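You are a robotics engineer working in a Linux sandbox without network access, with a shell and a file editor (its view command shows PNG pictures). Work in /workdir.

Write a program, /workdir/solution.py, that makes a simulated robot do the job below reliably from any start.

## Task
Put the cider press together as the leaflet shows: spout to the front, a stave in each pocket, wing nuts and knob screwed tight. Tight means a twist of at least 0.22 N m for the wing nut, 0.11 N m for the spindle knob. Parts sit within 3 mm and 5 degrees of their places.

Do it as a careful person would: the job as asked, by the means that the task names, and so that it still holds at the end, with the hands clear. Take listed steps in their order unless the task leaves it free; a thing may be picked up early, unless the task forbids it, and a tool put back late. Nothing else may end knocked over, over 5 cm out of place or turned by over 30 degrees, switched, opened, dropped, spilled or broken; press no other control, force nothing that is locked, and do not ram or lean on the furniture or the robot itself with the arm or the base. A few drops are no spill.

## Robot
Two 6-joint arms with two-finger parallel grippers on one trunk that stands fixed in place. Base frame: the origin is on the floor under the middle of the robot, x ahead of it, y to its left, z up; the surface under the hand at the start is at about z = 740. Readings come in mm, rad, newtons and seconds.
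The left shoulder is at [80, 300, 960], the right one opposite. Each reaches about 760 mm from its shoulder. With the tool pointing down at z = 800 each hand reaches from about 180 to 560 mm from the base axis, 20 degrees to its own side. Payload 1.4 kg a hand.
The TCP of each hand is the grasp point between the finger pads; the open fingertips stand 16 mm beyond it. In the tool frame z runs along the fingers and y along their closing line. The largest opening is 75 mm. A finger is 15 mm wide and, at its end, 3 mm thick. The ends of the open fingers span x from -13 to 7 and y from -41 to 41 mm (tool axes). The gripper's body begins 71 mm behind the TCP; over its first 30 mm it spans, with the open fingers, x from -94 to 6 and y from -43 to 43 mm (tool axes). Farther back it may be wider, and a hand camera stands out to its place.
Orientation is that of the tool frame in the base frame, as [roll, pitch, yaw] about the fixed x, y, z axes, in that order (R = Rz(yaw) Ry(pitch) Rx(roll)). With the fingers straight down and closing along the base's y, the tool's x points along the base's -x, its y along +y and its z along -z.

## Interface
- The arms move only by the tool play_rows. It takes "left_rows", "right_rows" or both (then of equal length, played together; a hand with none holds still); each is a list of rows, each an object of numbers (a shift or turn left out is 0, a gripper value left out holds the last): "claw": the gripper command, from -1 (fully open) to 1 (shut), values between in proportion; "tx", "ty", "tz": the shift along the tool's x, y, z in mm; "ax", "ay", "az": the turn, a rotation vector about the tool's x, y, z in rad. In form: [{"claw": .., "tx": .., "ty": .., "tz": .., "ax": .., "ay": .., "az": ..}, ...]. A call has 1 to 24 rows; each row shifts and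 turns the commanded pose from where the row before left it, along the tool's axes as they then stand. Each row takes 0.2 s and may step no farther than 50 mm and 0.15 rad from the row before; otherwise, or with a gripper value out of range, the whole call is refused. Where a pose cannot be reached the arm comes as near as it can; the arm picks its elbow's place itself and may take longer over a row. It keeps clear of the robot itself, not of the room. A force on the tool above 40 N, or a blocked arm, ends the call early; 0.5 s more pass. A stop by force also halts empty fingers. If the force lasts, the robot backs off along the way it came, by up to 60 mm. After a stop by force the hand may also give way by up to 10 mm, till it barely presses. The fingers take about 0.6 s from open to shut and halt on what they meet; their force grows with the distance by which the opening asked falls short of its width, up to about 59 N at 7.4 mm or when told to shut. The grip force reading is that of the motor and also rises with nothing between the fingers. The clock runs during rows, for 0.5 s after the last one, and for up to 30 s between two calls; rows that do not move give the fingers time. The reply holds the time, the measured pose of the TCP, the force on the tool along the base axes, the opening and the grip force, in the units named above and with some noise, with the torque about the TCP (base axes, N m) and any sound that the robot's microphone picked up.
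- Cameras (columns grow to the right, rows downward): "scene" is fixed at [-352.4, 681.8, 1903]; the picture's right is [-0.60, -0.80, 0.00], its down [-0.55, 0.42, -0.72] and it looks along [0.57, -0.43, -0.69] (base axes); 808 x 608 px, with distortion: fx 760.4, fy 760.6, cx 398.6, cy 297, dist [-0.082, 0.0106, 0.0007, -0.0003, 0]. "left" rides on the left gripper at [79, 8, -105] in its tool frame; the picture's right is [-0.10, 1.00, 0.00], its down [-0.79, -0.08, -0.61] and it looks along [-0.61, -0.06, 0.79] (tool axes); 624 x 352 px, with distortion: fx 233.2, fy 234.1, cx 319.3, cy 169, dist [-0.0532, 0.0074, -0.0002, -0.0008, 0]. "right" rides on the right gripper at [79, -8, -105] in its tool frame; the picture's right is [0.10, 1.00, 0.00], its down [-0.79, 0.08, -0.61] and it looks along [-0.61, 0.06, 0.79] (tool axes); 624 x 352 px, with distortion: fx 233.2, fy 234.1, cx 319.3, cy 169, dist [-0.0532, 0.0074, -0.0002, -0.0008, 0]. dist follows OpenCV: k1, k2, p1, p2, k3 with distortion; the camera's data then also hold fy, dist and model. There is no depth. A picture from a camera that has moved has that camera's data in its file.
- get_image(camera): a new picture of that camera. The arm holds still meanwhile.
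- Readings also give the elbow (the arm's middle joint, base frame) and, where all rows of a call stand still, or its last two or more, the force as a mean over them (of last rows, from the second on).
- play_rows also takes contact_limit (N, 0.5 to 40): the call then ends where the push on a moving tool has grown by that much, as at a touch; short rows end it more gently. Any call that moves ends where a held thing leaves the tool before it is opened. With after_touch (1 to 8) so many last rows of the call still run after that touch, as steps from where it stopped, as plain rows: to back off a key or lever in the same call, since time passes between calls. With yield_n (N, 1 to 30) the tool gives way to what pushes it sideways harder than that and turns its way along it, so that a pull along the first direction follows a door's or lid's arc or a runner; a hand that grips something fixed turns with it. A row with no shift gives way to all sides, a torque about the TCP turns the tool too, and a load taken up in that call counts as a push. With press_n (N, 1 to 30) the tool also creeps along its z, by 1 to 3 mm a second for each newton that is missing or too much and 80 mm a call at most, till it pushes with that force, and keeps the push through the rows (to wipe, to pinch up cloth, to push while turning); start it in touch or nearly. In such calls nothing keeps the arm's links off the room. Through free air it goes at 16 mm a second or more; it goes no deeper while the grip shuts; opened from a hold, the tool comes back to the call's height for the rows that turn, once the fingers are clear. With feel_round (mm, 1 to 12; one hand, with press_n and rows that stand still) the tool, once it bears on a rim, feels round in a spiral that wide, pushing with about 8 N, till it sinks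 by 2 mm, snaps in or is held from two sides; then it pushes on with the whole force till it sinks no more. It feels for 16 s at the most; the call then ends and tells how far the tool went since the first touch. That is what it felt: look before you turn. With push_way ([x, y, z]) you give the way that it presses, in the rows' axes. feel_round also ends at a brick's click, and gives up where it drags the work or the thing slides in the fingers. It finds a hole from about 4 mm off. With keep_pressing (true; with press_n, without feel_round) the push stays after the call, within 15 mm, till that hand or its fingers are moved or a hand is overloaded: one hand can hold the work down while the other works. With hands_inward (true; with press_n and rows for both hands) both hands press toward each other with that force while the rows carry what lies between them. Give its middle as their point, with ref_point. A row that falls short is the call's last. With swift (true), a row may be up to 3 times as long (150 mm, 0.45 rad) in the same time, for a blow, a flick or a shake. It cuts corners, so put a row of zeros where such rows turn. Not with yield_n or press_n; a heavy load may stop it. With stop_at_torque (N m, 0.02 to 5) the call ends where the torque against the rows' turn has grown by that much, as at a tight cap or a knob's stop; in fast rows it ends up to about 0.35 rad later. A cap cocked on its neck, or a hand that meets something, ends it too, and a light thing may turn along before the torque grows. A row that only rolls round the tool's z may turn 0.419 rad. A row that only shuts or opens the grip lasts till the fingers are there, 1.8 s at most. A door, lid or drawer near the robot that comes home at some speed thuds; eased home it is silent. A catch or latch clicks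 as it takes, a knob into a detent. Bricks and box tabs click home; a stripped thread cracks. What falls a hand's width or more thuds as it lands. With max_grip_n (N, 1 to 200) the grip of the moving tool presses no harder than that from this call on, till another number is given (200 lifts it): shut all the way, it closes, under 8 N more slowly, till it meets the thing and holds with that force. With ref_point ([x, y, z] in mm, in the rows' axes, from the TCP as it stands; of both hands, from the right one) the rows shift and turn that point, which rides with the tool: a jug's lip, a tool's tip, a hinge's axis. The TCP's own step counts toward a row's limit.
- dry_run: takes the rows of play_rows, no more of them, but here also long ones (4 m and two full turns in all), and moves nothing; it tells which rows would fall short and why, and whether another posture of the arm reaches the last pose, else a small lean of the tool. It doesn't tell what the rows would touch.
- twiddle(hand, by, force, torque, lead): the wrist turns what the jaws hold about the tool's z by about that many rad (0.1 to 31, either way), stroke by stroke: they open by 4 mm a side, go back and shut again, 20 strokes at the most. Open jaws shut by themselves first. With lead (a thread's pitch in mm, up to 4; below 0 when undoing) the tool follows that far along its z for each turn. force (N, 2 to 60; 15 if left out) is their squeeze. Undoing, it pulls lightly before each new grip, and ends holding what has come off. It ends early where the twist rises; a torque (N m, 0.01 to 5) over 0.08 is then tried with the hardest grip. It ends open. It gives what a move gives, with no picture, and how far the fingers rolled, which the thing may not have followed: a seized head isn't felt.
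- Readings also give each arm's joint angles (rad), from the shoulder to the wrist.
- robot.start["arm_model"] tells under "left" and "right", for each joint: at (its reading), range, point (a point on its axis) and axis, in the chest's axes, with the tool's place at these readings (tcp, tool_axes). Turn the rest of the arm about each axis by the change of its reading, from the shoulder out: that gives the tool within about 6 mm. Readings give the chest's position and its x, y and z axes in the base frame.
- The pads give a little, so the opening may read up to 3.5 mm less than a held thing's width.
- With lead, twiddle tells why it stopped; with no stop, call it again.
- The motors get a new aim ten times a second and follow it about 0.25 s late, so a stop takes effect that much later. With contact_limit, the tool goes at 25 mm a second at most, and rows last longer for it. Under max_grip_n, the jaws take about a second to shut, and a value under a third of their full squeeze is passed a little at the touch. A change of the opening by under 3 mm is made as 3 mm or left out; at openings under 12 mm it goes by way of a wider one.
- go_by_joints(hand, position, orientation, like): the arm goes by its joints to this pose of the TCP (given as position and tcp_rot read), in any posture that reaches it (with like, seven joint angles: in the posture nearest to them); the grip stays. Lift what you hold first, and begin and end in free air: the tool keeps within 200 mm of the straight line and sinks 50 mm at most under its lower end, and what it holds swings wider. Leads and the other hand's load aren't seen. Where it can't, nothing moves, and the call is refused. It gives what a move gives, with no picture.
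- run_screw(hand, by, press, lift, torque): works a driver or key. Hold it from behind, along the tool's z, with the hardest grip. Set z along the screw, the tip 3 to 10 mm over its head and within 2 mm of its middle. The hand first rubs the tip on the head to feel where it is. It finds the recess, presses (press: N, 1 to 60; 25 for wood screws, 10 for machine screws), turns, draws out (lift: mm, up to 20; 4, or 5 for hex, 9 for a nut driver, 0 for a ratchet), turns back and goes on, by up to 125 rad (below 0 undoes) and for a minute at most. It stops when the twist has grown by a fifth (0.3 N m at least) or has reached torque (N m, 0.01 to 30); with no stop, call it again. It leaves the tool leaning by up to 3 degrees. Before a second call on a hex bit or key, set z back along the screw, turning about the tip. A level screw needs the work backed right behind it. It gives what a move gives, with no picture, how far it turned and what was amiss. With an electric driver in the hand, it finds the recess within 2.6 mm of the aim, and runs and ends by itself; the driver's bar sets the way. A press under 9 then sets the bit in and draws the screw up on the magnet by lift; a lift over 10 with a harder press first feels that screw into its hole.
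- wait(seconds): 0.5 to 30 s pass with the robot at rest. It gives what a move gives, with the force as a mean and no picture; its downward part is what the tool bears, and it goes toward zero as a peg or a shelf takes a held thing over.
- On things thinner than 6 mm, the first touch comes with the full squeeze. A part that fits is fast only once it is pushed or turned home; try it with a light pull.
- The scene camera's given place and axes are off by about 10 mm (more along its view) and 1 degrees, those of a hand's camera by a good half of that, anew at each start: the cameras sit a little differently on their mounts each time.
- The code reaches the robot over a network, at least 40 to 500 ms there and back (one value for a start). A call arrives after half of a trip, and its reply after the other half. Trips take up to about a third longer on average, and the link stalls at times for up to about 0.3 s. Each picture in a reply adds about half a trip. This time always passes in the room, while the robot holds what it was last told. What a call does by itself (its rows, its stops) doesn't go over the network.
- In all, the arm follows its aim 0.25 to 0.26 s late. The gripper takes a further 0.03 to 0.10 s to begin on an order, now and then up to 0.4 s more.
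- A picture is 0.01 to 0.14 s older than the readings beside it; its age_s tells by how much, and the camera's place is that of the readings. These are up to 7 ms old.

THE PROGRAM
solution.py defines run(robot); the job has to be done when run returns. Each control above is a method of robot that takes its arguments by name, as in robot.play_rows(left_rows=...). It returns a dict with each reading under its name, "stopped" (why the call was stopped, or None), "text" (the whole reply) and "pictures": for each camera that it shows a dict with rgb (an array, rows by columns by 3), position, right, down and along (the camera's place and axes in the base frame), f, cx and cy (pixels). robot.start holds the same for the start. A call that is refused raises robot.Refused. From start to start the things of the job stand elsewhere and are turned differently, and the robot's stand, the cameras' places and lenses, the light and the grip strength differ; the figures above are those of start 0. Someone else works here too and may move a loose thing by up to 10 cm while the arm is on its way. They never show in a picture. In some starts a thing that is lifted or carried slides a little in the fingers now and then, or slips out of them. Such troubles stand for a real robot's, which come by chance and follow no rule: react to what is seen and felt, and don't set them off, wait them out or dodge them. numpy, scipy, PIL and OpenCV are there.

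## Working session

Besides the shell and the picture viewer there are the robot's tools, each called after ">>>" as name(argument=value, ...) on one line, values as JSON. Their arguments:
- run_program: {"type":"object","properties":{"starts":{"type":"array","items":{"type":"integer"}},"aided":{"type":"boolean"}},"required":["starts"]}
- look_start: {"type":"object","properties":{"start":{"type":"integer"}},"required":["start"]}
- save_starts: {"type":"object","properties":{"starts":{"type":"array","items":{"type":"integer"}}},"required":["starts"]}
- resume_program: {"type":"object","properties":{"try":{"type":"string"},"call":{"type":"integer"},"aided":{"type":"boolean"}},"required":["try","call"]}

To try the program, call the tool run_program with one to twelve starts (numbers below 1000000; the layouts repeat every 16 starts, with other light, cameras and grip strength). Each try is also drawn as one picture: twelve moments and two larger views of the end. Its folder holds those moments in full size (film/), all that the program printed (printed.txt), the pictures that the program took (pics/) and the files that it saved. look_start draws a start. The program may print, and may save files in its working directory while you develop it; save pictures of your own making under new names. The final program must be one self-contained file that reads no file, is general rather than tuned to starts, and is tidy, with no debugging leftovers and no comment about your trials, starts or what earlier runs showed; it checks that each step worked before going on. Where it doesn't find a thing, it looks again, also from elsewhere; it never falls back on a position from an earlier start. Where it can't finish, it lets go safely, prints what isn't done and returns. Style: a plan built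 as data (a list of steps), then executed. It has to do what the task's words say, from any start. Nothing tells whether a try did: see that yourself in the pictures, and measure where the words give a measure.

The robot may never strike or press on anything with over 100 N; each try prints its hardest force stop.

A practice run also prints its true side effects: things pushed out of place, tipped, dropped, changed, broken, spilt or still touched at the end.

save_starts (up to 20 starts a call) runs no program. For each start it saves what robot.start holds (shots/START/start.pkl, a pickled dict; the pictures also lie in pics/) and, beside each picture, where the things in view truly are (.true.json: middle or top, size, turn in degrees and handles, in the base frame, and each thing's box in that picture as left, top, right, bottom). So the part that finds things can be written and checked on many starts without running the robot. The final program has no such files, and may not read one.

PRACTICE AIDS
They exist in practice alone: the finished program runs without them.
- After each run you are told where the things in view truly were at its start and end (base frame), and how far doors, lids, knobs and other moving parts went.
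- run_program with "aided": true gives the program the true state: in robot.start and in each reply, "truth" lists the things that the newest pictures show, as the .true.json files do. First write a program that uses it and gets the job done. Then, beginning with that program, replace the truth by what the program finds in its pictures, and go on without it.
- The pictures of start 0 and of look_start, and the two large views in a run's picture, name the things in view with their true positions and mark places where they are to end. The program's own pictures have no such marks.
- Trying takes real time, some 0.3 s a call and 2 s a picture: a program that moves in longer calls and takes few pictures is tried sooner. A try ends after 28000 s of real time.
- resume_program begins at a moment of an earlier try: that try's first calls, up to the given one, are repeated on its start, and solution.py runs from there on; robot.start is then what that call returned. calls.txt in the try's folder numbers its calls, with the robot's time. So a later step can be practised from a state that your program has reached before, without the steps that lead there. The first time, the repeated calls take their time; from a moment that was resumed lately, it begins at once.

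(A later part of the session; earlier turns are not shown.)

>>> run_program(starts=[99,100,101,102,103,107,110,111])

```text
start 99: the program ran to its end; ended at 1853 s after 871 calls; force stops 0; side effects: none; picture: runs/040_start99/film.png
truly, at the start (base frame, mm): juice pan middle [359.0, -318.0, 752.0], turned -98.0 degrees; oak stave middle [363.0, 375.0, 796.0], turned -98.0 degrees; oak stave middle [358.0, 341.0, 796.0], turned -98.0 degrees; oak stave middle [353.0, 308.0, 796.0], turned -98.0 degrees; oak stave middle [348.0, 274.0, 796.0], turned -98.0 degrees; oak stave middle [343.0, 240.0, 796.0], turned -98.0 degrees; oak stave middle [426.0, 348.0, 796.0], turned -98.0 degrees; oak stave middle [421.0, 315.0, 796.0], turned -98.0 degrees; oak stave middle [416.0, 281.0, 796.0], turned -98.0 degrees; oak stave middle [411.0, 248.0, 796.0], turned -98.0 degrees; basket hoop middle [566.0, 237.0, 750.0], turned -2.0 degrees; pressing plate middle [625.0, 397.0, 790.0], turned -100.0 degrees; press yoke middle [692.0, 3.0, 791.0], turned 117.0 degrees; post washer middle [324.0, 47.0, 755.0], turned -100.0 degrees; post washer middle [315.0, -5.0, 755.0], turned -100.0 degrees; hand wheel middle [613.0, -254.0, 746.0], turned -73.0 degrees
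truly, at the end (base frame, mm): juice pan middle [433.0, 1.0, 778.0], turned -91.0 degrees; oak stave middle [418.0, 50.0, 820.0], turned -61.0 degrees; oak stave middle [417.0, -48.0, 820.0], turned -121.0 degrees; oak stave middle [501.0, 0.0, 820.0], turned 179.0 degrees; oak stave middle [487.0, -36.0, 820.0], turned 139.0 degrees; oak stave middle [488.0, 37.0, 820.0], turned -140.0 degrees; oak stave middle [392.0, 20.0, 820.0], turned -21.0 degrees; oak stave middle [393.0, -18.0, 820.0], turned -161.0 degrees; oak stave middle [454.0, -54.0, 820.0], turned -81.0 degrees; oak stave middle [456.0, 56.0, 820.0], turned -101.0 degrees; basket hoop middle [446.0, 0.0, 862.0], turned -47.0 degrees; pressing plate middle [447.0, 1.0, 838.0], turned -141.0 degrees; press yoke middle [445.0, 0.0, 949.0], turned 90.0 degrees; post washer middle [445.0, 102.0, 943.0], turned -136.0 degrees; post washer middle [445.0, -101.0, 943.0], turned -91.0 degrees; hand wheel middle [445.0, -1.0, 984.0], turned -90.0 degrees
step 0 pan done: call 55 (36 calls, 95 s)
step 1 stave done: call 83 (28 calls, 90 s)
step 2 stave done: call 108 (25 calls, 84 s)
step 3 stave done: call 136 (28 calls, 65 s)
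step 4 stave done: call 163 (27 calls, 82 s)
step 5 stave done: call 187 (24 calls, 70 s)
step 6 stave done: call 217 (30 calls, 68 s)
step 7 stave done: call 240 (23 calls, 40 s)
step 8 stave done: call 267 (27 calls, 64 s)
step 9 stave done: call 297 (30 calls, 79 s)
step 10 hoop done: call 325 (28 calls, 71 s)
step 11 plate done: call 356 (31 calls, 61 s)
yoke: the fingers closed to 0.0 mm on the yoke
yoke: the yoke is not where it was
yoke: the fingers closed to 0.0 mm on the yoke
step 12 yoke done: call 445 (89 calls, 306 s)
step 13 washer done: call 471 (26 calls, 88 s)
step 14 washer done: call 498 (27 calls, 85 s)
step 15 nut done: call 606 (108 calls, 343 s)
step 16 nut done: call 713 (107 calls, 380 s)
step 17 wheel done: call 737 (24 calls, 57 s)
step 18 knob done: call 870 (133 calls, 589 s)

start 100: the program ran to its end; ended at 1331 s after 574 calls; force stops 0; side effects: none; picture: runs/040_start100/film.png
truly, at the start (base frame, mm): juice pan middle [455.0, -368.0, 752.0], turned -85.0 degrees; oak stave middle [401.0, 319.0, 796.0], turned -97.0 degrees; oak stave middle [397.0, 285.0, 796.0], turned -97.0 degrees; oak stave middle [393.0, 251.0, 796.0], turned -97.0 degrees; oak stave middle [389.0, 218.0, 796.0], turned -97.0 degrees; oak stave middle [385.0, 184.0, 796.0], turned -97.0 degrees; oak stave middle [465.0, 294.0, 796.0], turned -97.0 degrees; oak stave middle [461.0, 260.0, 796.0], turned -97.0 degrees; oak stave middle [457.0, 227.0, 796.0], turned -97.0 degrees; oak stave middle [453.0, 193.0, 796.0], turned -97.0 degrees; basket hoop middle [767.0, 160.0, 750.0], turned -170.0 degrees; pressing plate middle [476.0, 422.0, 790.0], turned 54.0 degrees; press yoke middle [655.0, -43.0, 794.0], turned -23.0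 degrees; post washer middle [371.0, -24.0, 755.0], turned -78.0 degrees; post washer middle [382.0, -75.0, 755.0], turned -78.0 degrees; hand wheel middle [660.0, -252.0, 746.0], turned 95.0 degrees
truly, at the end (base frame, mm): juice pan middle [533.0, -50.0, 778.0], turned -91.0 degrees; oak stave middle [517.0, -1.0, 820.0], turned -61.0 degrees; oak stave middle [556.0, 5.0, 820.0], turned -100.0 degrees; oak stave middle [492.0, -30.0, 820.0], turned 160.0 degrees; oak stave middle [601.0, -51.0, 820.0], turned 180.0 degrees; oak stave middle [588.0, -14.0, 820.0], turned -140.0 degrees; oak stave middle [492.0, -69.0, 820.0], turned -161.0 degrees; oak stave middle [517.0, -99.0, 820.0], turned -122.0 degrees; oak stave middle [554.0, -105.0, 820.0], turned -81.0 degrees; oak stave middle [587.0, -86.0, 820.0], turned 139.0 degrees; basket hoop middle [546.0, -49.0, 862.0], turned -148.0 degrees; pressing plate middle [545.0, -50.0, 838.0], turned -10.0 degrees; press yoke middle [546.0, -49.0, 949.0], turned 90.0 degrees; post washer middle [371.0, -24.0, 755.0], turned -78.0 degrees; post washer middle [382.0, -75.0, 755.0], turned -78.0 degrees; hand wheel middle [660.0, -252.0, 746.0], turned 95.0 degrees
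pan: the yoke is not where it was
pan: the fingers closed to 21.1 mm on the yoke
step 0 pan done: call 142 (123 calls, 434 s)
step 1 stave done: call 171 (29 calls, 74 s)
step 2 stave done: call 201 (30 calls, 78 s)
step 3 stave done: call 229 (28 calls, 98 s)
step 4 stave done: call 257 (28 calls, 91 s)
step 5 stave done: call 287 (30 calls, 64 s)
step 6 stave done: call 325 (38 calls, 348 s)
step 7 stave done: call 353 (28 calls, 72 s)
step 8 stave done: call 381 (28 calls, 69 s)
step 9 stave done: call 405 (24 calls, 48 s)
hoop: the hoop has moved
step 10 hoop done: call 454 (49 calls, 163 s)
step 11 plate done: call 490 (36 calls, 110 s)
step 12 yoke done: call 547 (57 calls, 187 s)
washer: no grip takes the washer 2 to its place
washer: no grip takes the washer 2 to its place
washer: no grip takes the washer 2 to its place
washer: no grip takes the washer 2 to its place
washer: no grip takes the washer 2 to its place
washer: no grip takes the washer 2 to its place
washer: no grip takes the washer 2 to its place
washer: no grip takes the washer 2 to its place
washer: no grip takes the washer 2 to its place
washer: no grip takes the washer 2 to its place
step 13 MISHAP the washer is not in its place

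start 101: the program ran to its end; ended at 1887 s after 997 calls; force stops 1, the hardest at 44 N; side effects: press nut1 is still touched; picture: runs/040_start101/film.png
truly, at the start (base frame, mm): juice pan middle [506.0, -291.0, 752.0], turned -73.0 degrees; oak stave middle [440.0, 420.0, 796.0], turned -82.0 degrees; oak stave middle [445.0, 386.0, 796.0], turned -82.0 degrees; oak stave middle [450.0, 352.0, 796.0], turned -82.0 degrees; oak stave middle [455.0, 319.0, 796.0], turned -82.0 degrees; oak stave middle [460.0, 285.0, 796.0], turned -82.0 degrees; oak stave middle [507.0, 412.0, 796.0], turned -82.0 degrees; oak stave middle [512.0, 379.0, 796.0], turned -82.0 degrees; oak stave middle [517.0, 345.0, 796.0], turned -82.0 degrees; oak stave middle [522.0, 312.0, 796.0], turned -82.0 degrees; basket hoop middle [747.0, 327.0, 750.0], turned -85.0 degrees; pressing plate middle [801.0, 493.0, 790.0], turned -81.0 degrees; press yoke middle [754.0, 185.0, 792.0], turned 176.0 degrees; post washer middle [452.0, 77.0, 755.0], turned -81.0 degrees; post washer middle [460.0, 26.0, 755.0], turned -81.0 degrees; hand wheel middle [732.0, -147.0, 746.0], turned -62.0 degrees
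truly, at the end (base frame, mm): juice pan middle [582.0, 99.0, 778.0], turned -90.0 degrees; oak stave middle [604.0, 44.0, 820.0], turned -80.0 degrees; oak stave middle [650.0, 99.0, 820.0], turned -180.0 degrees; oak stave middle [637.0, 63.0, 820.0], turned -40.0 degrees; oak stave middle [637.0, 135.0, 820.0], turned 40.0 degrees; oak stave middle [604.0, 154.0, 820.0], turned -100.0 degrees; oak stave middle [566.0, 50.0, 820.0], turned -120.0 degrees; oak stave middle [542.0, 118.0, 820.0], turned 161.0 degrees; oak stave middle [566.0, 147.0, 820.0], turned -60.0 degrees; oak stave middle [542.0, 80.0, 820.0], turned -160.0 degrees; basket hoop middle [595.0, 99.0, 863.0], turned -78.0 degrees; pressing plate middle [595.0, 100.0, 838.0], turned -90.0 degrees; press yoke middle [595.0, 100.0, 949.0], turned 90.0 degrees; post washer middle [595.0, 202.0, 943.0], turned -82.0 degrees; post washer middle [595.0, -1.0, 943.0], turned -116.0 degrees; hand wheel middle [732.0, -147.0, 746.0], turned -62.0 degrees
pan: the fingers closed to 13.3 mm on the yoke
pan: the pan has slipped out of the fingers
pan: the pan has slipped out of the fingers
pan: the fingers closed to 1.3 mm on the pan
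step 0 pan done: call 174 (156 calls, 419 s)
step 1 stave done: call 203 (29 calls, 93 s)
step 2 stave done: call 263 (60 calls, 186 s)
step 3 stave done: call 287 (24 calls, 48 s)
step 4 stave done: call 316 (29 calls, 66 s)
step 5 stave done: call 340 (24 calls, 48 s)
step 6 stave done: call 365 (25 calls, 59 s)
step 7 stave done: call 391 (26 calls, 54 s)
step 8 stave done: call 417 (26 calls, 103 s)
stave: the left arm finds no free path
step 9 stave done: call 445 (28 calls, 139 s)
step 10 hoop done: call 500 (55 calls, 188 s)
plate: the plate has slipped out of the fingers
step 11 plate done: call 547 (47 calls, 103 s)
step 12 yoke done: call 578 (31 calls, 64 s)
step 13 washer done: call 605 (27 calls, 83 s)
step 14 washer done: call 632 (27 calls, 77 s)
step 15 nut done: call 792 (160 calls, 440 s)
nut: the fingers closed to 1.8 mm on the nut 1
nut: the fingers closed to 0.0 mm on the nut 1
nut: the fingers closed to 0.0 mm on the nut 1
nut: the fingers closed to 0.0 mm on the nut 1
nut: the fingers closed to 1.8 mm on the nut 1
nut: the fingers closed to 2.6 mm on the nut 1
nut: the fingers closed to 6.0 mm on the nut 1
nut: the nut 1 is not where it was
nut: the fingers closed to 0.0 mm on the nut 1
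nut: the fingers closed to 1.8 mm on the nut 1
step 16 MISHAP the nut is not in its place

start 102: the program ran to its end; ended at 1774 s after 922 calls; force stops 0; side effects: none; picture: runs/040_start102/film.png
truly, at the start (base frame, mm): juice pan middle [461.0, -327.0, 752.0], turned 0.0 degrees; oak stave middle [328.0, 405.0, 796.0], turned -81.0 degrees; oak stave middle [334.0, 372.0, 796.0], turned -81.0 degrees; oak stave middle [339.0, 338.0, 796.0], turned -81.0 degrees; oak stave middle [345.0, 305.0, 796.0], turned -81.0 degrees; oak stave middle [350.0, 271.0, 796.0], turned -81.0 degrees; oak stave middle [396.0, 399.0, 796.0], turned -81.0 degrees; oak stave middle [402.0, 366.0, 796.0], turned -81.0 degrees; oak stave middle [407.0, 332.0, 796.0], turned -81.0 degrees; oak stave middle [413.0, 298.0, 796.0], turned -81.0 degrees; basket hoop middle [540.0, 323.0, 750.0], turned -168.0 degrees; pressing plate middle [576.0, 521.0, 790.0], turned -13.0 degrees; press yoke middle [631.0, 81.0, 775.0], turned -24.0 degrees; post washer middle [347.0, 68.0, 755.0], turned -69.0 degrees; post washer middle [366.0, 20.0, 755.0], turned -69.0 degrees; hand wheel middle [617.0, -122.0, 746.0], turned -90.0 degrees
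truly, at the end (base frame, mm): juice pan middle [482.0, 99.0, 778.0], turned -90.0 degrees; oak stave middle [537.0, 135.0, 820.0], turned -140.0 degrees; oak stave middle [537.0, 64.0, 820.0], turned 140.0 degrees; oak stave middle [550.0, 100.0, 820.0], turned -179.0 degrees; oak stave middle [466.0, 148.0, 820.0], turned -60.0 degrees; oak stave middle [466.0, 51.0, 820.0], turned -120.0 degrees; oak stave middle [442.0, 119.0, 820.0], turned 160.0 degrees; oak stave middle [442.0, 80.0, 820.0], turned -159.0 degrees; oak stave middle [504.0, 155.0, 820.0], turned -99.0 degrees; oak stave middle [504.0, 45.0, 820.0], turned -79.0 degrees; basket hoop middle [495.0, 99.0, 862.0], turned 129.0 degrees; pressing plate middle [496.0, 100.0, 838.0], turned -29.0 degrees; press yoke middle [495.0, 101.0, 949.0], turned 90.0 degrees; post washer middle [494.0, 202.0, 943.0], turned -99.0 degrees; post washer middle [495.0, -2.0, 943.0], turned -36.0 degrees; hand wheel middle [495.0, 101.0, 984.0], turned -85.0 degrees
step 0 pan done: call 67 (48 calls, 168 s)
step 1 stave done: call 95 (28 calls, 106 s)
step 2 stave done: call 120 (25 calls, 82 s)
step 3 stave done: call 148 (28 calls, 52 s)
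step 4 stave done: call 174 (26 calls, 79 s)
step 5 stave done: call 210 (36 calls, 120 s)
step 6 stave done: call 240 (30 calls, 56 s)
step 7 stave done: call 263 (23 calls, 35 s)
step 8 stave done: call 287 (24 calls, 47 s)
step 9 stave done: call 314 (27 calls, 41 s)
step 10 hoop done: call 340 (26 calls, 66 s)
step 11 plate done: call 370 (30 calls, 60 s)
yoke: the yoke has shifted in the fingers
step 12 yoke done: call 424 (54 calls, 137 s)
step 13 washer done: call 452 (28 calls, 97 s)
step 14 washer done: call 476 (24 calls, 61 s)
step 15 nut done: call 590 (114 calls, 341 s)
step 16 nut done: call 752 (162 calls, 475 s)
step 17 wheel done: call 781 (29 calls, 93 s)
step 18 knob done: call 921 (140 calls, 630 s)

start 103: the program ran to its end; ended at 2864 s after 1335 calls; force stops 0; side effects: none; picture: runs/040_start103/film.png
truly, at the start (base frame, mm): juice pan middle [347.0, -266.0, 752.0], turned -104.0 degrees; oak stave middle [308.0, 471.0, 796.0], turned -88.0 degrees; oak stave middle [309.0, 437.0, 796.0], turned -88.0 degrees; oak stave middle [311.0, 403.0, 796.0], turned -88.0 degrees; oak stave middle [312.0, 369.0, 796.0], turned -88.0 degrees; oak stave middle [313.0, 335.0, 796.0], turned -88.0 degrees; oak stave middle [375.0, 456.0, 796.0], turned -88.0 degrees; oak stave middle [376.0, 422.0, 796.0], turned -88.0 degrees; oak stave middle [377.0, 388.0, 796.0], turned -88.0 degrees; oak stave middle [378.0, 354.0, 796.0], turned -88.0 degrees; basket hoop middle [518.0, 473.0, 750.0], turned 175.0 degrees; pressing plate middle [348.0, 632.0, 790.0], turned 144.0 degrees; press yoke middle [619.0, 162.0, 792.0], turned 31.0 degrees; post washer middle [320.0, 178.0, 755.0], turned -86.0 degrees; post washer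 middle [324.0, 126.0, 755.0], turned -86.0 degrees; hand wheel middle [556.0, -53.0, 746.0], turned -88.0 degrees
truly, at the end (base frame, mm): juice pan middle [433.0, 150.0, 778.0], turned -90.0 degrees; oak stave middle [454.0, 96.0, 820.0], turned -80.0 degrees; oak stave middle [455.0, 205.0, 820.0], turned 80.0 degrees; oak stave middle [418.0, 101.0, 820.0], turned -119.0 degrees; oak stave middle [417.0, 198.0, 820.0], turned -59.0 degrees; oak stave middle [393.0, 131.0, 820.0], turned -159.0 degrees; oak stave middle [393.0, 168.0, 820.0], turned -19.0 degrees; basket hoop middle [447.0, 150.0, 863.0], turned 166.0 degrees; pressing plate middle [445.0, 152.0, 838.0], turned 146.0 degrees; press yoke middle [444.0, 150.0, 949.0], turned -90.0 degrees; post washer middle [445.0, 47.0, 943.0], turned -45.0 degrees; post washer middle [446.0, 252.0, 943.0], turned 165.0 degrees; hand wheel middle [556.0, -53.0, 746.0], turned -88.0 degrees; wing nut middle [380.0, -64.0, 749.0], turned -62.0 degrees; wing nut middle [445.0, 48.0, 956.0], turned 38.0 degrees; spindle knob middle [571.0, -219.0, 751.0], turned 162.0 degrees
pan: the pan has shifted in the fingers
step 0 pan done: call 102 (84 calls, 272 s)
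step 1 stave done: call 129 (27 calls, 97 s)
stave: the stave 4 has shifted in the fingers
step 2 stave done: call 164 (35 calls, 117 s)
step 3 stave done: call 193 (29 calls, 88 s)
step 4 stave done: call 217 (24 calls, 50 s)
step 5 stave done: call 246 (29 calls, 77 s)
step 6 stave done: call 274 (28 calls, 69 s)
step 7 stave done: call 298 (24 calls, 51 s)
step 8 stave done: call 326 (28 calls, 62 s)
step 9 stave done: call 353 (27 calls, 63 s)
hoop: the hoop has slipped out of the fingers
step 10 hoop done: call 404 (51 calls, 176 s)
plate: the plate has slipped out of the fingers
step 11 plate done: call 457 (53 calls, 131 s)
step 12 yoke done: call 486 (29 calls, 87 s)
step 13 washer done: call 512 (26 calls, 129 s)
step 14 washer done: call 539 (27 calls, 101 s)
step 15 nut done: call 656 (117 calls, 405 s)
nut: the fingers closed to 29.1 mm on the nut 2
nut: the nut 2 does not get to its place
nut: the hand has no room at the nut 2
nut: the nut 2 does not get to its place
nut: the nut 2 does not get to its place
nut: the nut 2 does not get to its place
nut: the nut 2 does not get to its place
nut: the nut 2 has slipped out of the fingers
nut: the nut 2 has slipped out of the fingers
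nut: the hand has no room at the nut 2
step 16 MISHAP the nut is not in its place

start 107: the program ran to its end; ended at 2671 s after 1324 calls; force stops 0; side effects: none; picture: runs/040_start107/film.png
truly, at the start (base frame, mm): juice pan middle [325.0, -327.0, 752.0], turned 91.0 degrees; oak stave middle [309.0, 328.0, 796.0], turned -88.0 degrees; oak stave middle [310.0, 294.0, 796.0], turned -88.0 degrees; oak stave middle [312.0, 260.0, 796.0], turned -88.0 degrees; oak stave middle [313.0, 226.0, 796.0], turned -88.0 degrees; oak stave middle [314.0, 192.0, 796.0], turned -88.0 degrees; oak stave middle [376.0, 313.0, 796.0], turned -88.0 degrees; oak stave middle [377.0, 279.0, 796.0], turned -88.0 degrees; oak stave middle [378.0, 245.0, 796.0], turned -88.0 degrees; oak stave middle [379.0, 211.0, 796.0], turned -88.0 degrees; basket hoop middle [517.0, 250.0, 750.0], turned -86.0 degrees; pressing plate middle [333.0, 425.0, 790.0], turned -10.0 degrees; press yoke middle [626.0, 23.0, 792.0], turned 171.0 degrees; post washer middle [326.0, -17.0, 755.0], turned -97.0 degrees; post washer middle [320.0, -69.0, 755.0], turned -97.0 degrees; hand wheel middle [553.0, -259.0, 746.0], turned -91.0 degrees
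truly, at the end (base frame, mm): juice pan middle [433.0, 1.0, 778.0], turned -90.0 degrees; oak stave middle [488.0, -35.0, 820.0], turned 140.0 degrees; oak stave middle [487.0, 37.0, 820.0], turned 40.0 degrees; oak stave middle [417.0, -48.0, 820.0], turned -119.0 degrees; oak stave middle [501.0, 1.0, 820.0], turned -180.0 degrees; oak stave middle [416.0, 49.0, 820.0], turned 120.0 degrees; oak stave middle [392.0, 20.0, 820.0], turned -20.0 degrees; oak stave middle [392.0, -19.0, 820.0], turned -160.0 degrees; oak stave middle [455.0, 56.0, 820.0], turned -100.0 degrees; oak stave middle [454.0, -54.0, 820.0], turned -79.0 degrees; basket hoop middle [445.0, 1.0, 862.0], turned 168.0 degrees; pressing plate middle [445.0, 1.0, 838.0], turned -95.0 degrees; press yoke middle [445.0, 1.0, 949.0], turned -90.0 degrees; post washer middle [444.0, 101.0, 943.0], turned -90.0 degrees; post washer middle [444.0, -102.0, 943.0], turned -84.0 degrees; hand wheel middle [553.0, -259.0, 746.0], turned -91.0 degrees
step 0 pan done: call 76 (57 calls, 168 s)
step 1 stave done: call 102 (26 calls, 92 s)
step 2 stave done: call 129 (27 calls, 71 s)
step 3 stave done: call 155 (26 calls, 85 s)
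step 4 stave done: call 185 (30 calls, 89 s)
step 5 stave done: call 214 (29 calls, 75 s)
step 6 stave done: call 242 (28 calls, 61 s)
step 7 stave done: call 268 (26 calls, 70 s)
step 8 stave done: call 293 (25 calls, 61 s)
step 9 stave done: call 320 (27 calls, 57 s)
step 10 hoop done: call 349 (29 calls, 84 s)
step 11 plate done: call 385 (36 calls, 98 s)
step 12 yoke done: call 415 (30 calls, 83 s)
step 13 washer done: call 439 (24 calls, 85 s)
step 14 washer done: call 465 (26 calls, 84 s)
nut: the nut 2 has slipped out of the fingers
step 15 nut done: call 572 (107 calls, 360 s)
nut: the hand has no room at the nut 1
nut: the hand has no room at the nut 1
nut: the nut 1 does not get to its place
nut: the nut 1 does not get to its place
nut: the nut 1 has slipped out of the fingers
nut: the nut 1 does not get to its place
nut: the nut 1 does not get to its place
nut: the hand has no room at the nut 1
nut: the nut 1 has slipped out of the fingers
nut: the nut 1 does not get to its place
step 16 MISHAP the nut is not in its place

start 110: the program ran to its end; ended at 1823 s after 857 calls; force stops 0; side effects: none; picture: runs/040_start110/film.png
truly, at the start (base frame, mm): juice pan middle [363.0, -155.0, 752.0], turned -86.0 degrees; oak stave middle [302.0, 498.0, 796.0], turned -82.0 degrees; oak stave middle [307.0, 464.0, 796.0], turned -82.0 degrees; oak stave middle [311.0, 431.0, 796.0], turned -82.0 degrees; oak stave middle [316.0, 397.0, 796.0], turned -82.0 degrees; oak stave middle [321.0, 363.0, 796.0], turned -82.0 degrees; oak stave middle [370.0, 490.0, 796.0], turned -82.0 degrees; oak stave middle [374.0, 457.0, 796.0], turned -82.0 degrees; oak stave middle [379.0, 423.0, 796.0], turned -82.0 degrees; oak stave middle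 [384.0, 389.0, 796.0], turned -82.0 degrees; basket hoop middle [586.0, 355.0, 750.0], turned -82.0 degrees; pressing plate middle [616.0, 531.0, 790.0], turned 24.0 degrees; press yoke middle [579.0, 130.0, 797.0], turned 22.0 degrees; post washer middle [310.0, 182.0, 755.0], turned -81.0 degrees; post washer middle [318.0, 131.0, 755.0], turned -81.0 degrees; hand wheel middle [551.0, -82.0, 746.0], turned -91.0 degrees
truly, at the end (base frame, mm): juice pan middle [433.0, 151.0, 778.0], turned -90.0 degrees; oak stave middle [454.0, 206.0, 820.0], turned 80.0 degrees; oak stave middle [488.0, 187.0, 820.0], turned -140.0 degrees; oak stave middle [500.0, 151.0, 820.0], turned 180.0 degrees; oak stave middle [417.0, 199.0, 820.0], turned -60.0 degrees; oak stave middle [455.0, 96.0, 820.0], turned -80.0 degrees; oak stave middle [417.0, 102.0, 820.0], turned -120.0 degrees; oak stave middle [392.0, 170.0, 820.0], turned -20.0 degrees; oak stave middle [392.0, 132.0, 820.0], turned -158.0 degrees; basket hoop middle [443.0, 151.0, 863.0], turned -114.0 degrees; pressing plate middle [446.0, 150.0, 838.0], turned 24.0 degrees; press yoke middle [445.0, 150.0, 949.0], turned 90.0 degrees; post washer middle [445.0, 48.0, 943.0], turned -164.0 degrees; post washer middle [446.0, 252.0, 943.0], turned -145.0 degrees; hand wheel middle [445.0, 150.0, 984.0], turned -95.0 degrees; wing nut middle [445.0, 48.0, 956.0], turned -133.0 degrees
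pan: the pan has slipped out of the fingers
step 0 pan done: call 84 (66 calls, 179 s)
step 1 stave done: call 114 (30 calls, 111 s)
step 2 stave done: call 144 (30 calls, 100 s)
step 3 stave done: call 174 (30 calls, 79 s)
step 4 stave done: call 197 (23 calls, 46 s)
step 5 stave done: call 223 (26 calls, 51 s)
step 6 stave done: call 250 (27 calls, 64 s)
step 7 stave done: call 278 (28 calls, 85 s)
step 8 stave done: call 302 (24 calls, 53 s)
step 9 stave done: call 326 (24 calls, 54 s)
step 10 hoop done: call 349 (23 calls, 77 s)
step 11 plate done: call 381 (32 calls, 78 s)
step 12 yoke done: call 409 (28 calls, 62 s)
step 13 washer done: call 438 (29 calls, 121 s)
step 14 washer done: call 465 (27 calls, 83 s)
step 15 nut done: call 581 (116 calls, 404 s)
step 16 nut done: call 691 (110 calls, 373 s)
step 17 wheel done: call 720 (29 calls, 84 s)
step 18 knob done: call 856 (136 calls, 600 s)

start 111: the program ran to its end; ended at 1707 s after 859 calls; force stops 1, the hardest at 40 N; side effects: none; picture: runs/040_start111/film.png
truly, at the start (base frame, mm): juice pan middle [408.0, -327.0, 752.0], turned 78.0 degrees; oak stave middle [367.0, 328.0, 796.0], turned -90.0 degrees; oak stave middle [367.0, 294.0, 796.0], turned -90.0 degrees; oak stave middle [367.0, 260.0, 796.0], turned -90.0 degrees; oak stave middle [367.0, 226.0, 796.0], turned -90.0 degrees; oak stave middle [367.0, 192.0, 796.0], turned -90.0 degrees; oak stave middle [433.0, 311.0, 796.0], turned -90.0 degrees; oak stave middle [433.0, 277.0, 796.0], turned -90.0 degrees; oak stave middle [433.0, 243.0, 796.0], turned -90.0 degrees; oak stave middle [433.0, 209.0, 796.0], turned -90.0 degrees; basket hoop middle [581.0, 273.0, 750.0], turned -107.0 degrees; pressing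 plate middle [386.0, 436.0, 790.0], turned -23.0 degrees; press yoke middle [703.0, -125.0, 757.0], turned -150.0 degrees; post washer middle [329.0, 16.0, 755.0], turned -97.0 degrees; post washer middle [323.0, -36.0, 755.0], turned -97.0 degrees; hand wheel middle [646.0, -288.0, 746.0], turned -180.0 degrees
truly, at the end (base frame, mm): juice pan middle [482.0, 0.0, 778.0], turned -90.0 degrees; oak stave middle [466.0, 49.0, 820.0], turned -60.0 degrees; oak stave middle [550.0, 0.0, 820.0], turned -180.0 degrees; oak stave middle [537.0, -36.0, 820.0], turned -40.0 degrees; oak stave middle [504.0, 56.0, 820.0], turned -100.0 degrees; oak stave middle [537.0, 36.0, 820.0], turned -140.0 degrees; oak stave middle [441.0, -18.0, 820.0], turned -160.0 degrees; oak stave middle [443.0, 19.0, 820.0], turned -20.0 degrees; oak stave middle [467.0, -48.0, 820.0], turned -120.0 degrees; oak stave middle [504.0, -55.0, 820.0], turned -79.0 degrees; basket hoop middle [494.0, -1.0, 863.0], turned 148.0 degrees; pressing plate middle [492.0, -1.0, 838.0], turned -116.0 degrees; press yoke middle [495.0, 0.0, 949.0], turned -90.0 degrees; post washer middle [495.0, -102.0, 943.0], turned -81.0 degrees; post washer middle [495.0, 102.0, 943.0], turned -108.0 degrees; hand wheel middle [495.0, 0.0, 984.0], turned -180.0 degrees
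step 0 pan done: call 63 (44 calls, 133 s)
step 1 stave done: call 87 (24 calls, 80 s)
step 2 stave done: call 115 (28 calls, 66 s)
step 3 stave done: call 141 (26 calls, 61 s)
step 4 stave done: call 168 (27 calls, 57 s)
step 5 stave done: call 193 (25 calls, 68 s)
step 6 stave done: call 219 (26 calls, 52 s)
step 7 stave done: call 244 (25 calls, 50 s)
step 8 stave done: call 269 (25 calls, 69 s)
step 9 stave done: call 299 (30 calls, 78 s)
step 10 hoop done: call 325 (26 calls, 87 s)
step 11 plate done: call 354 (29 calls, 68 s)
step 12 yoke done: call 399 (45 calls, 138 s)
step 13 washer done: call 428 (29 calls, 86 s)
step 14 washer done: call 449 (21 calls, 57 s)
step 15 nut done: call 559 (110 calls, 349 s)
nut: the fingers closed to 22.7 mm on the nut 2
step 16 nut done: call 700 (141 calls, 427 s)
step 17 wheel done: call 727 (27 calls, 64 s)
step 18 knob done: call 858 (131 calls, 584 s)
```

```bash
cd /workdir; cat src/o_handle.py src/m_steps.py src/p_screw.py
```

```text
# ---------------------------------------------------------------- taking and putting

# Where a held thing may wait beside or above the height from which it comes down.
STANDOFFS = np.array([(r * math.cos(a), r * math.sin(a), z) for z in (16, 8, 0)
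                      for r, a in ((0, 0), *((20, a) for a in degrees(0, 330, 30)))])
# How a thing may have been nudged where it lies, and how it may have slid between the pads, a little or far.
NUDGED = spread((9, 9, 1), (1, 1, 9))
SLID, SLID_FAR = spread((5, 0.3, 5), (1.5, 9, 1.5)), spread((15, 1, 15), (8, 25, 8))
# Fingers that close to less than this hold nothing.
EMPTY = 1.5


def mating_points(name):
    """Where a thing first meets its place."""
    height = {"pan": 12.0, "yoke": 18.0}.get(kind_of(name))
    return np.array([(0, y, height) for y in (-POST_Y, POST_Y)] if height else [(0, 0, 0.0)])


def points_round(pose, name):
    """Points that an onlooker should see of a thing at a pose and of what it goes onto or into."""
    around = [(r * math.cos(a), r * math.sin(a), z) for r, z in ((20, 4), (20, -9)) for a in degrees(0, 300, 60)]
    body = shape_of(name).cloud()
    return apply(pose, np.r_[(mating_points(name)[:, None] + around).reshape(-1, 3), body[::len(body) // 16 + 1] * 1.05])


def give_of(name):
    """How much more than usual a thing creeps between the pads, by its weight."""
    return 0.3 + WEIGHTS[kind_of(name)] / 4


class Handler(Scout):
    """Arms that take things and put them in their places."""

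    def __init__(self, robot):
        super().__init__(robot)
        self.grips = {}

    def play(self, hand, aims, opening=None, **options):
        done = super().play(hand, aims, opening, **options)
        for name in self.belief.children(hand):
            if self.belief.opening[hand] < EMPTY:
                self.belief.hang(name, None)
                self.belief.lose(name)
                raise Mishap(f"the {name} has slipped out of the fingers")
        return done

    def sight(self, name, hand, first):
        """See a thing with a hand's camera; at the first sight it, or its holder, may have been nudged."""
        belief = self.belief
        loose = belief.parent[name] if belief.parent[name] in CONTENTS else name
        belief.loosen(name, spread(0.5, 0.5))
        view = self.look(hand, skip=[loose, *belief.children(loose)])
        seen = view.match(loose, slack=belief.own_axes(loose, NUDGED, shift(*belief.middle(loose))) if first else None)
        if not (seen if loose == name else view.match(name, slack=PERCHED)):
            raise Mishap(f"the {name} is not where it was")

    def fetch(self, name, hand, grip):
        """Take a thing, checking by eye where it lies and by the opening that it is held."""
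        belief = self.belief

        def tool(far=0.0):
            pose = belief.pose(name) @ grip.pose
            return moved(pose, far * way_out(pose))

        planned = tool()
        self.make_way(hand, [planned, tool(BACK_OFF)], grip.opening)
        self.travel(hand, belief.joints_to_read(hand, tool(BACK_OFF)), grip.opening)
        for far in (22, 0):
            self.sight(name, hand, far > 0)
            if np.greater(gap(planned, tool()), (10, 0.2)).any():
                raise Mishap(f"the {name} has moved")
            if Room(belief, hand, [name], False).clearance(tool()[None], grip.opening)[0] < -2.5:
                raise Mishap(f"the hand has no room at the {name}")
            self.steer(hand, tool(far), 12)
        for _ in range(3):
            if gap(belief.pose(hand), tool())[0] > 1.2:
                self.steer(hand, tool())
        self.play(hand, [self.aim[hand]], 0)
        width = belief.opening[hand]
        self.grips[hand] = grip._replace(width=width)
        if not max(grip.width - 4, EMPTY) < width < grip.width + 1.5:
            raise Mishap(f"the fingers closed to {width} mm on the {name}")
        rise = lift_for(belief, name)
        belief.hang(name, hand)
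        belief.local[name] = belief.local[name] @ grip.pose @ inv(grip.settled)
        belief.loosen(name, spread((0.6, 3, 0.6), (3, 1.5 * give_of(name), 3)), belief.pose(hand) @ shift(*PAD))
        if grip.square:
            into = adjoint(grip.settled @ shift(*PAD))
            square = spread((50, 0.3, 50), (grip.square, 50, grip.square))
            belief.pin(name, hand, inv(grip.settled), into @ square @ into.T)
        self.steer(hand, moved(belief.pose(hand), rise * UP), 8)
        self.see_hold(name, hand)

    def drag(self, name, hand, tool, pull):
        """Pull a ring nearer with the shut fingers hooked inside its rim."""
        belief, hook = self.belief, inv(self.belief.pose(name)) @ tool
        self.make_way(hand, [tool, moved(tool, pull)], 0)
        self.travel(hand, belief.joints_to_read(hand, moved(tool, 25 * UP)), 0)
        self.sight(name, hand, True)
        self.steer(hand, belief.pose(name) @ hook, 8)
        self.steer(hand, moved(belief.pose(name) @ hook, pull), 8, push=NO_PUSH)
        belief.local[name] = moved(belief.local[name], pull * (1 - 10 / length(pull)))
        belief.loosen(name, spread((8, 8, 0), (0, 0, 15)))
        self.steer(hand, moved(belief.pose(hand), 35 * UP - 8 * unit(pull)), 12)

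    def see_hold(self, name, camera, *others, odds=15.0):
        """See how a thing sits in the fingers; the answer says whether the camera made it out."""
        belief, hand = self.belief, self.belief.parent[name]
        pads, grip = belief.pose(hand) @ shift(*PAD), self.grips[hand]
        belief.loosen(name, spread((0.5, 0.05, 0.5), (0.1, 1, 0.1)) * give_of(name) ** 2, pads)
        if abs(belief.opening[hand] - grip.width) > 2:
            self.grips[hand], odds = grip._replace(width=belief.opening[hand], firm=False), 3.0
        view = self.look(camera, *others, skip=[name], most=2)
        return any(view.match(name, slack=belief.own_axes(name, slack, pads), odds=more * odds)
                   for slack, more in ((SLID, 1), (SLID_FAR, 1.5)))

    def check_hold(self, name, camera, *others, odds=15.0):
        """The same, where a hold that has changed much calls for a new plan."""
        hand = self.belief.parent[name]
        planned = self.grips[hand]
        seen = self.see_hold(name, camera, *others, odds=odds)
        changed = np.greater(gap(inv(planned.settled), self.belief.local[name]), (15, 6 * DEG)).any()
        if planned.firm and (changed or not self.grips[hand].firm):
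            raise Mishap(f"the {name} has shifted in the fingers")
        return seen

    def tool_for(self, name, place, height=0.0):
        """The tool's pose with which the held thing is that far above its place."""
        return moved(self.belief.pose(place.parent) @ place.pose @ inv(self.belief.local[name]), height * UP)

    def off(self, name, place):
        """How a thing is off its place, in the axes of that place."""
        return six_of(inv(self.belief.pose(place.parent) @ place.pose) @ self.belief.pose(name))

    def put(self, name, place):
        belief, hand = self.belief, self.belief.parent[name]
        self.grips[hand] = self.grips[hand]._replace(settled=inv(belief.local[name]))
        width = self.grips[hand].width
        self.make_way(hand, [self.tool_for(name, place, height) for height in (0, place.rise)], width)
        tools = np.array([moved(self.tool_for(name, place, place.rise), way) for way in STANDOFFS])
        joints = belief.joints_to_read(hand, tools)
        worth = np.minimum(Room(belief, hand).clearance(tools, width, held_points(belief, hand)), 12)
        worth += 300 * np.minimum(joint_room(joints) - LEAST_ROOM, 0)
        worth += STANDOFFS[:, 2] / 8 - np.hypot(*STANDOFFS.T[:2]) / 6
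        self.travel(hand, joints[worth.argmax()])
        self.check_hold(name, hand)
        if place.twist:
            self.start_thread(name, place)
        elif place.final:
            self.insert(name, place)
            self.lower(name, place)
            self.check_hold(name, OTHER[hand], place.parent, odds=9)
            if length(self.off(name, place)[:2]) > 4.5:
                raise Mishap(f"the {name} is beside its place")
        else:
            self.steer(hand, self.tool_for(name, place, 5), 14, push=NO_PUSH)
        if not place.drop:
            self.steer(hand, self.tool_for(name, place, -1), 4, push=-belief.load(hand)[0] * UP)
        self.let_go(name, place)

    def align(self, name, place, height, attempt):
        """Bring a thing to a height above its place, by the hand's own camera and by the other's.

        After a failed attempt the other camera looks from elsewhere, and a slide in the fingers is sooner believed.
        """
        belief, hand = self.belief, self.belief.parent[name]
        self.steer(hand, self.tool_for(name, place, height + 3))
        self.check_hold(name, hand, place.parent)
        low = arm_shapes(belief.links_at(hand, belief.joints_to_read(hand, self.tool_for(name, place))), FULL_OPENING / 2)
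        for unlike in (hand, OTHER[hand])[::-1 if attempt % 2 else 1]:
            sight = belief.pose(name)[:3, 3] - belief.pose(unlike + " camera")[:3, 3]
            if not self.take_post(OTHER[hand], points_round(belief.pose(name), name), sight, low, unlike == hand):
                break
            if self.check_hold(name, OTHER[hand], place.parent, odds=4 if attempt else 9):
                break
        for _ in range(3):
            self.steer(hand, self.tool_for(name, place, height))
            if length(self.off(name, place)[:2]) < 1.2:
                break

    def insert(self, name, place):
        """Get a thing started in or on its place: straight in, else feeling round with a light touch."""
        hand, entry = self.belief.parent[name], place.rise - HOVER
        for attempt in range(4):
            self.align(name, place, entry + 3, attempt)
            self.steer(hand, self.tool_for(name, place, entry - 6), 1.5, push=NO_PUSH)
            for radius in (2.5, 4.5):
                if self.off(name, place)[2] < entry - 3:
                    return
                self.feel_round(name, place, entry - 1, radius)
            if self.off(name, place)[2] < entry - 3:
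                return
            self.steer(hand, self.tool_for(name, place, place.rise), push=NO_PUSH)
        raise Mishap(f"the {name} does not go in")

    def lower(self, name, place):
        """Take a started thing down in stages, working it free where it catches; the last bit it may slide by itself."""
        hand, radii = self.belief.parent[name], [2, 3, 4, 5, 3, 5]
        while (height := self.off(name, place)[2]) > 3:
            goal = max(height - (35 if height > 45 else 14), 0)
            self.steer(hand, self.tool_for(name, place, goal), 8 if height > 45 else 3, push=NO_PUSH)
            while (height := self.off(name, place)[2]) > goal + 3:
                if not radii:
                    if height < min(place.rise - HOVER - 6, 15):
                        return
                    raise Mishap(f"the {name} sticks {height:.0f} mm above its place")
                self.feel_round(name, place, height - 1, radii.pop(0))
                if len(radii) % 2 == 0:
                    self.check_hold(name, OTHER[hand], place.parent, odds=4)
                self.steer(hand, self.tool_for(name, place, goal), 3, push=NO_PUSH)

    def feel_round(self, name, place, height, radius):
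        """Slide a thing round in a spiral under a light push, turning it to and fro, and then try it deeper."""
        belief, hand = self.belief, self.belief.parent[name]
        part = np.linspace(0, 1, 22)
        ways = np.c_[np.cos(part * 6 * PI), np.sin(part * 6 * PI), 0 * part] * (0.2 + 0.8 * part[:, None]) * radius
        yaws = np.sin(part * 4 * PI) * part * min(radius / shape_of(name).radius, 0.07)
        middle, axis = belief.reading_for(hand, self.tool_for(name, place, height)), belief.local[name]
        tools = [moved(middle @ axis @ turn(2, yaw) @ inv(axis), way) for way, yaw in zip(ways, yaws)]
        self.drive(hand, joints_for(hand, np.array([*tools, middle, moved(middle, -4 * UP)])), push=-0.8 * UP)
        if place.parent in PARTS:
            belief.loosen(place.parent, spread((0.4, 0.4, 0), (0, 0, 0.2)))

    def start_thread(self, name, place):
        """Press a nut or knob on its thread and turn it, till a light pull no longer lifts it."""
        hand = self.belief.parent[name]
        turned = [place._replace(pose=place.pose @ turn(2, -angle)) for angle in np.linspace(0, place.twist, 10)]
        for attempt in range(6):
            self.align(name, place, place.rise - HOVER + 3, attempt)
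            self.steer(hand, self.tool_for(name, place), 1.5, push=-1.5 * UP)
            if attempt:
                self.feel_round(name, place, 0, 1.5 + 0.5 * attempt)
            self.trace(hand, [self.tool_for(name, each) for each in turned], -2.5 * UP)
            low = self.belief.pose(hand)
            self.steer(hand, moved(low, 8 * UP), 2, push=NO_PUSH)
            if self.belief.pose(hand)[2, 3] - low[2, 3] < 4.5:
                self.steer(hand, low, push=NO_PUSH)
                return
        raise Mishap(f"the {name} does not catch its thread")

    def let_go(self, name, place):
        """Open the fingers, draw back, and see where the thing has come to rest."""
        belief, hand = self.belief, self.belief.parent[name]
        belief.hang(name, place.parent)
        self.steer(hand, belief.pose(hand), opening=self.grips.pop(hand).opening, push=NO_PUSH)
        belief.loosen(name, spread(1.5, 2))
        if not place.twist:
            belief.local[name] = shift(z=-place.drop) @ belief.local[name]
            belief.loosen(name, spread(4, 4))
            play = spread((1, 1, 0.4), (1.2, 1.2, 4)) if place.final else spread((4, 4, 1), (2, 2, 4))
            level = shift(*belief.pose(name)[:3, 3])
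            belief.pin(name, place.parent, shift(z=-place.drop) @ place.pose, belief.own_axes(name, play, level))
        self.back_off(hand)
        if not self.look(hand, skip=[name]).match(name, slack=ASTRAY) and not self.inspect(name):
            raise Mishap(f"the {name} is not seen where it was let go")

    def back_off(self, hand):
        tool = self.belief.pose(hand)
        self.steer(hand, moved(tool, BACK_OFF * way_out(tool)), 15)
# ---------------------------------------------------------------- the plan

# A step puts a thing on another: the seats it may take, the yaws it may have there, how far above its seat it first
# meets what it goes onto or into, how far above the seat it may be let go, and the twist it must take (N m).
Step = collections.namedtuple("Step", "name on seats yaws entry drops torque", defaults=((0,), 0.0))
YOKE_SEAT = 158.0
POCKETS = [turn(2, angle) @ shift(56, 0, 3.2) for angle in POCKET_ANGLES]
POSTS = [shift(0, side * POST_Y, YOKE_SEAT + 43.6) for side in (1, -1)]

PLAN = [
    Step("pan", "base", [shift(z=BASE_TOP)], [0], 179.2),
    *(Step("stave", "pan", POCKETS, ALONG, 17.8, (0, 4, 8, 12, 14)) for _ in POCKETS),
    Step("hoop", "pan", [shift(z=85.8)], ALL_ROUND, 17.4, (8, 11)),
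    Step("plate", "pan", [shift(z=21)], ALL_ROUND, 85.2),
    Step("yoke", "base", [shift(z=YOKE_SEAT)], ALONG, 39.6),
    *(Step("washer", "base", POSTS, ALL_ROUND, 14.1, (5, 7, 9)) for _ in POSTS),
    *(Step("nut", "base", [post @ shift(z=2.5) for post in POSTS], ALL_ROUND, 11.6, (9,), 0.22) for _ in POSTS),
    Step("wheel", "yoke", [shift(z=80)], degrees(0, 270, 90), 22.4),
    Step("knob", "yoke", [shift(z=93.7)], ALL_ROUND, 9.0, (6,), 0.11)]
HOVER = 9.0


def seat_places(step, seats):
    return [Place(step.on, seat @ stand(0, 0, drop, yaw), step.entry - drop + HOVER, drop, 0.8 * (step.torque > 0),
                  (drop - step.drops[0]) / 4, True) for seat in seats for yaw in step.yaws for drop in step.drops]


def pocket_order(belief, stave, step):
    """The order of the pockets, planned backward: the one that is easiest beside all the others comes last."""
    pan, left, order = belief.pose(step.on), list(step.seats), []
    while left:
        left.sort(key=lambda seat: (pan @ seat)[0, 3])
        costs = []
        while len(costs) < len(left) and min(costs, default=np.inf) > 4:
            seat = left[len(costs)]
            standing = [(shape_of(stave), pan @ other) for other in left if other is not seat]
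            found = Transfers(belief, stave, seat_places(step, [seat]), standing, without=STAVES).search()
            costs.append(found.cost if found else 100)
        order.insert(0, left.pop(int(np.argmin(costs))))
    return order
# ---------------------------------------------------------------- screwing

# For each kind of screw: its width between the pads, the opening that passes round it, the pads' height on it,
# its pitch, and the angles from its wings to the pads between which closing fingers take hold of it.
Screw = collections.namedtuple("Screw", "width opening height pitch window")
SCREWS = {"nut": Screw(18.8, 58, 12, 1.5, (-60 * DEG, 15 * DEG)), "knob": Screw(26, 40, 13.5, 1.25, (-PI, PI))}
WING_ON_PAD = -24 * DEG
HEADINGS = degrees(-180, 175, 5)


def screw_tools(axis, screw, headings, tilt):
    """The tool's poses round a screw's axis."""
    return axis @ turn(2, np.asarray(headings)) @ tool_pose((0, 0, screw.height), 0, tilt) @ shift(*-PAD)


def find_sweep(belief, name, seat):
    """The hand and tilt that turn a screw farthest in one stroke, and the headings of that stroke, clockwise."""
    screw, home = SCREWS[kind_of(name)], unturned(belief.pose(belief.parent[name]) @ seat)
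    sweeps = []
    for hand, tilt in itertools.product(HANDS, degrees(10, 70, 10)):
        tools = screw_tools(home, screw, HEADINGS, tilt)
        free = joint_room(belief.joints_to_read(hand, np.array([tools, moved(tools, 12 * UP)]))).min(0) > LEAST_ROOM
        if free.any():
            free[free] = Room(belief, hand, [name], False).clearance(tools[free], screw.opening) > 0
            span = max((list(run) for ok, run in itertools.groupby(range(len(free)), free.__getitem__) if ok),
                       key=len, default=[])[::-1]
            sweeps.append((min(len(span), 31) - 4 * abs(tilt - 0.5), hand, tilt, HEADINGS[span]))
    if not sweeps or max(sweep[0] for sweep in sweeps) < 6:
        raise Mishap(f"no hand can turn the {name}")
    return max(sweeps, key=lambda sweep: sweep[0])[1:]


class Fitter(Handler):
    """Arms that also run nuts and knobs down their threads."""

    def screw_down(self, name, seat, torque):
        """Turn a screw stroke by stroke till it lies on its seat and bears well over the twist asked for."""
        belief, screw = self.belief, SCREWS[kind_of(name)]
        hand, tilt, headings = find_sweep(belief, name, seat)

        def axis():
            return unturned(belief.pose(belief.parent[name]) @ seat) @ shift(z=(inv(seat) @ belief.local[name])[2, 3])

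        def heading():
            closing = (inv(axis()) @ belief.pose(hand))[:3, 1]
            return math.atan2(-closing[0], closing[1])

        def swing(to, **options):
            count = math.ceil(abs(to - heading()) / 0.13 + 0.01)
            return self.trace(hand, screw_tools(axis(), screw, np.linspace(heading(), to, count + 1)[1:], tilt), **options)

        middle = screw_tools(axis(), screw, headings[len(headings) // 2], tilt)
        self.make_way(hand, screw_tools(axis(), screw, headings, tilt), screw.opening)
        self.travel(hand, belief.joints_to_read(hand, moved(middle, 35 * way_out(middle))), screw.opening)
        self.look(hand, name)
        self.steer(hand, screw_tools(axis(), screw, headings[len(headings) // 2], tilt), 10)
        stalls = 0
        for _ in range(60):
            self.look(hand, name, most=2)
            wings = yaw_of(inv(axis()) @ belief.pose(name))
            askew = wrap(headings - wings, PI)
            first = np.flatnonzero((askew > screw.window[0]) & (askew < screw.window[1]))[0]
            swing(headings[first])
            self.play(hand, [self.aim[hand]], 0)
            if abs(belief.opening[hand] + 1.5 - screw.width) > 3:
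                raise Mishap(f"the fingers closed to {belief.opening[hand]} mm on the {name}")
            tight = not swing(headings[-1], stop_at_torque=torque) and self.tighten(hand, axis(), torque, headings[-1] - heading())
            went = heading() - headings[first] + min(askew[first] - WING_ON_PAD, 0)
            self.play(hand, [self.aim[hand]], screw.opening)
            belief.local[name] = belief.local[name] @ stand(0, 0, screw.pitch * went / (2 * PI), went)
            belief.loosen(name, spread((0.1, 0.1, 0.4), (0.5, 0.5, 15)))
            stalls = stalls + 1 if tight and (not stalls or went > -45 * DEG) else int(tight)
            if stalls == 2:
                self.back_off(hand)
                self.look(hand, name)
                return
        raise Mishap(f"the {name} does not get tight")

    def tighten(self, hand, axis, torque, room):
        """Turn on in small steps; the answer says whether the twist stayed well above the one asked for."""
        tool, twists = self.belief.pose(hand), []
        for angle in np.arange(0, max(room, -50 * DEG), -4 * DEG)[1:]:
            self.trace(hand, [axis @ turn(2, angle) @ inv(axis) @ tool] * 2)
            twists.append(self.twist(hand, axis))
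            if len(twists) > 2 and np.mean(twists[-3:]) > 2 * torque + 0.05:
                return True
        return False
```

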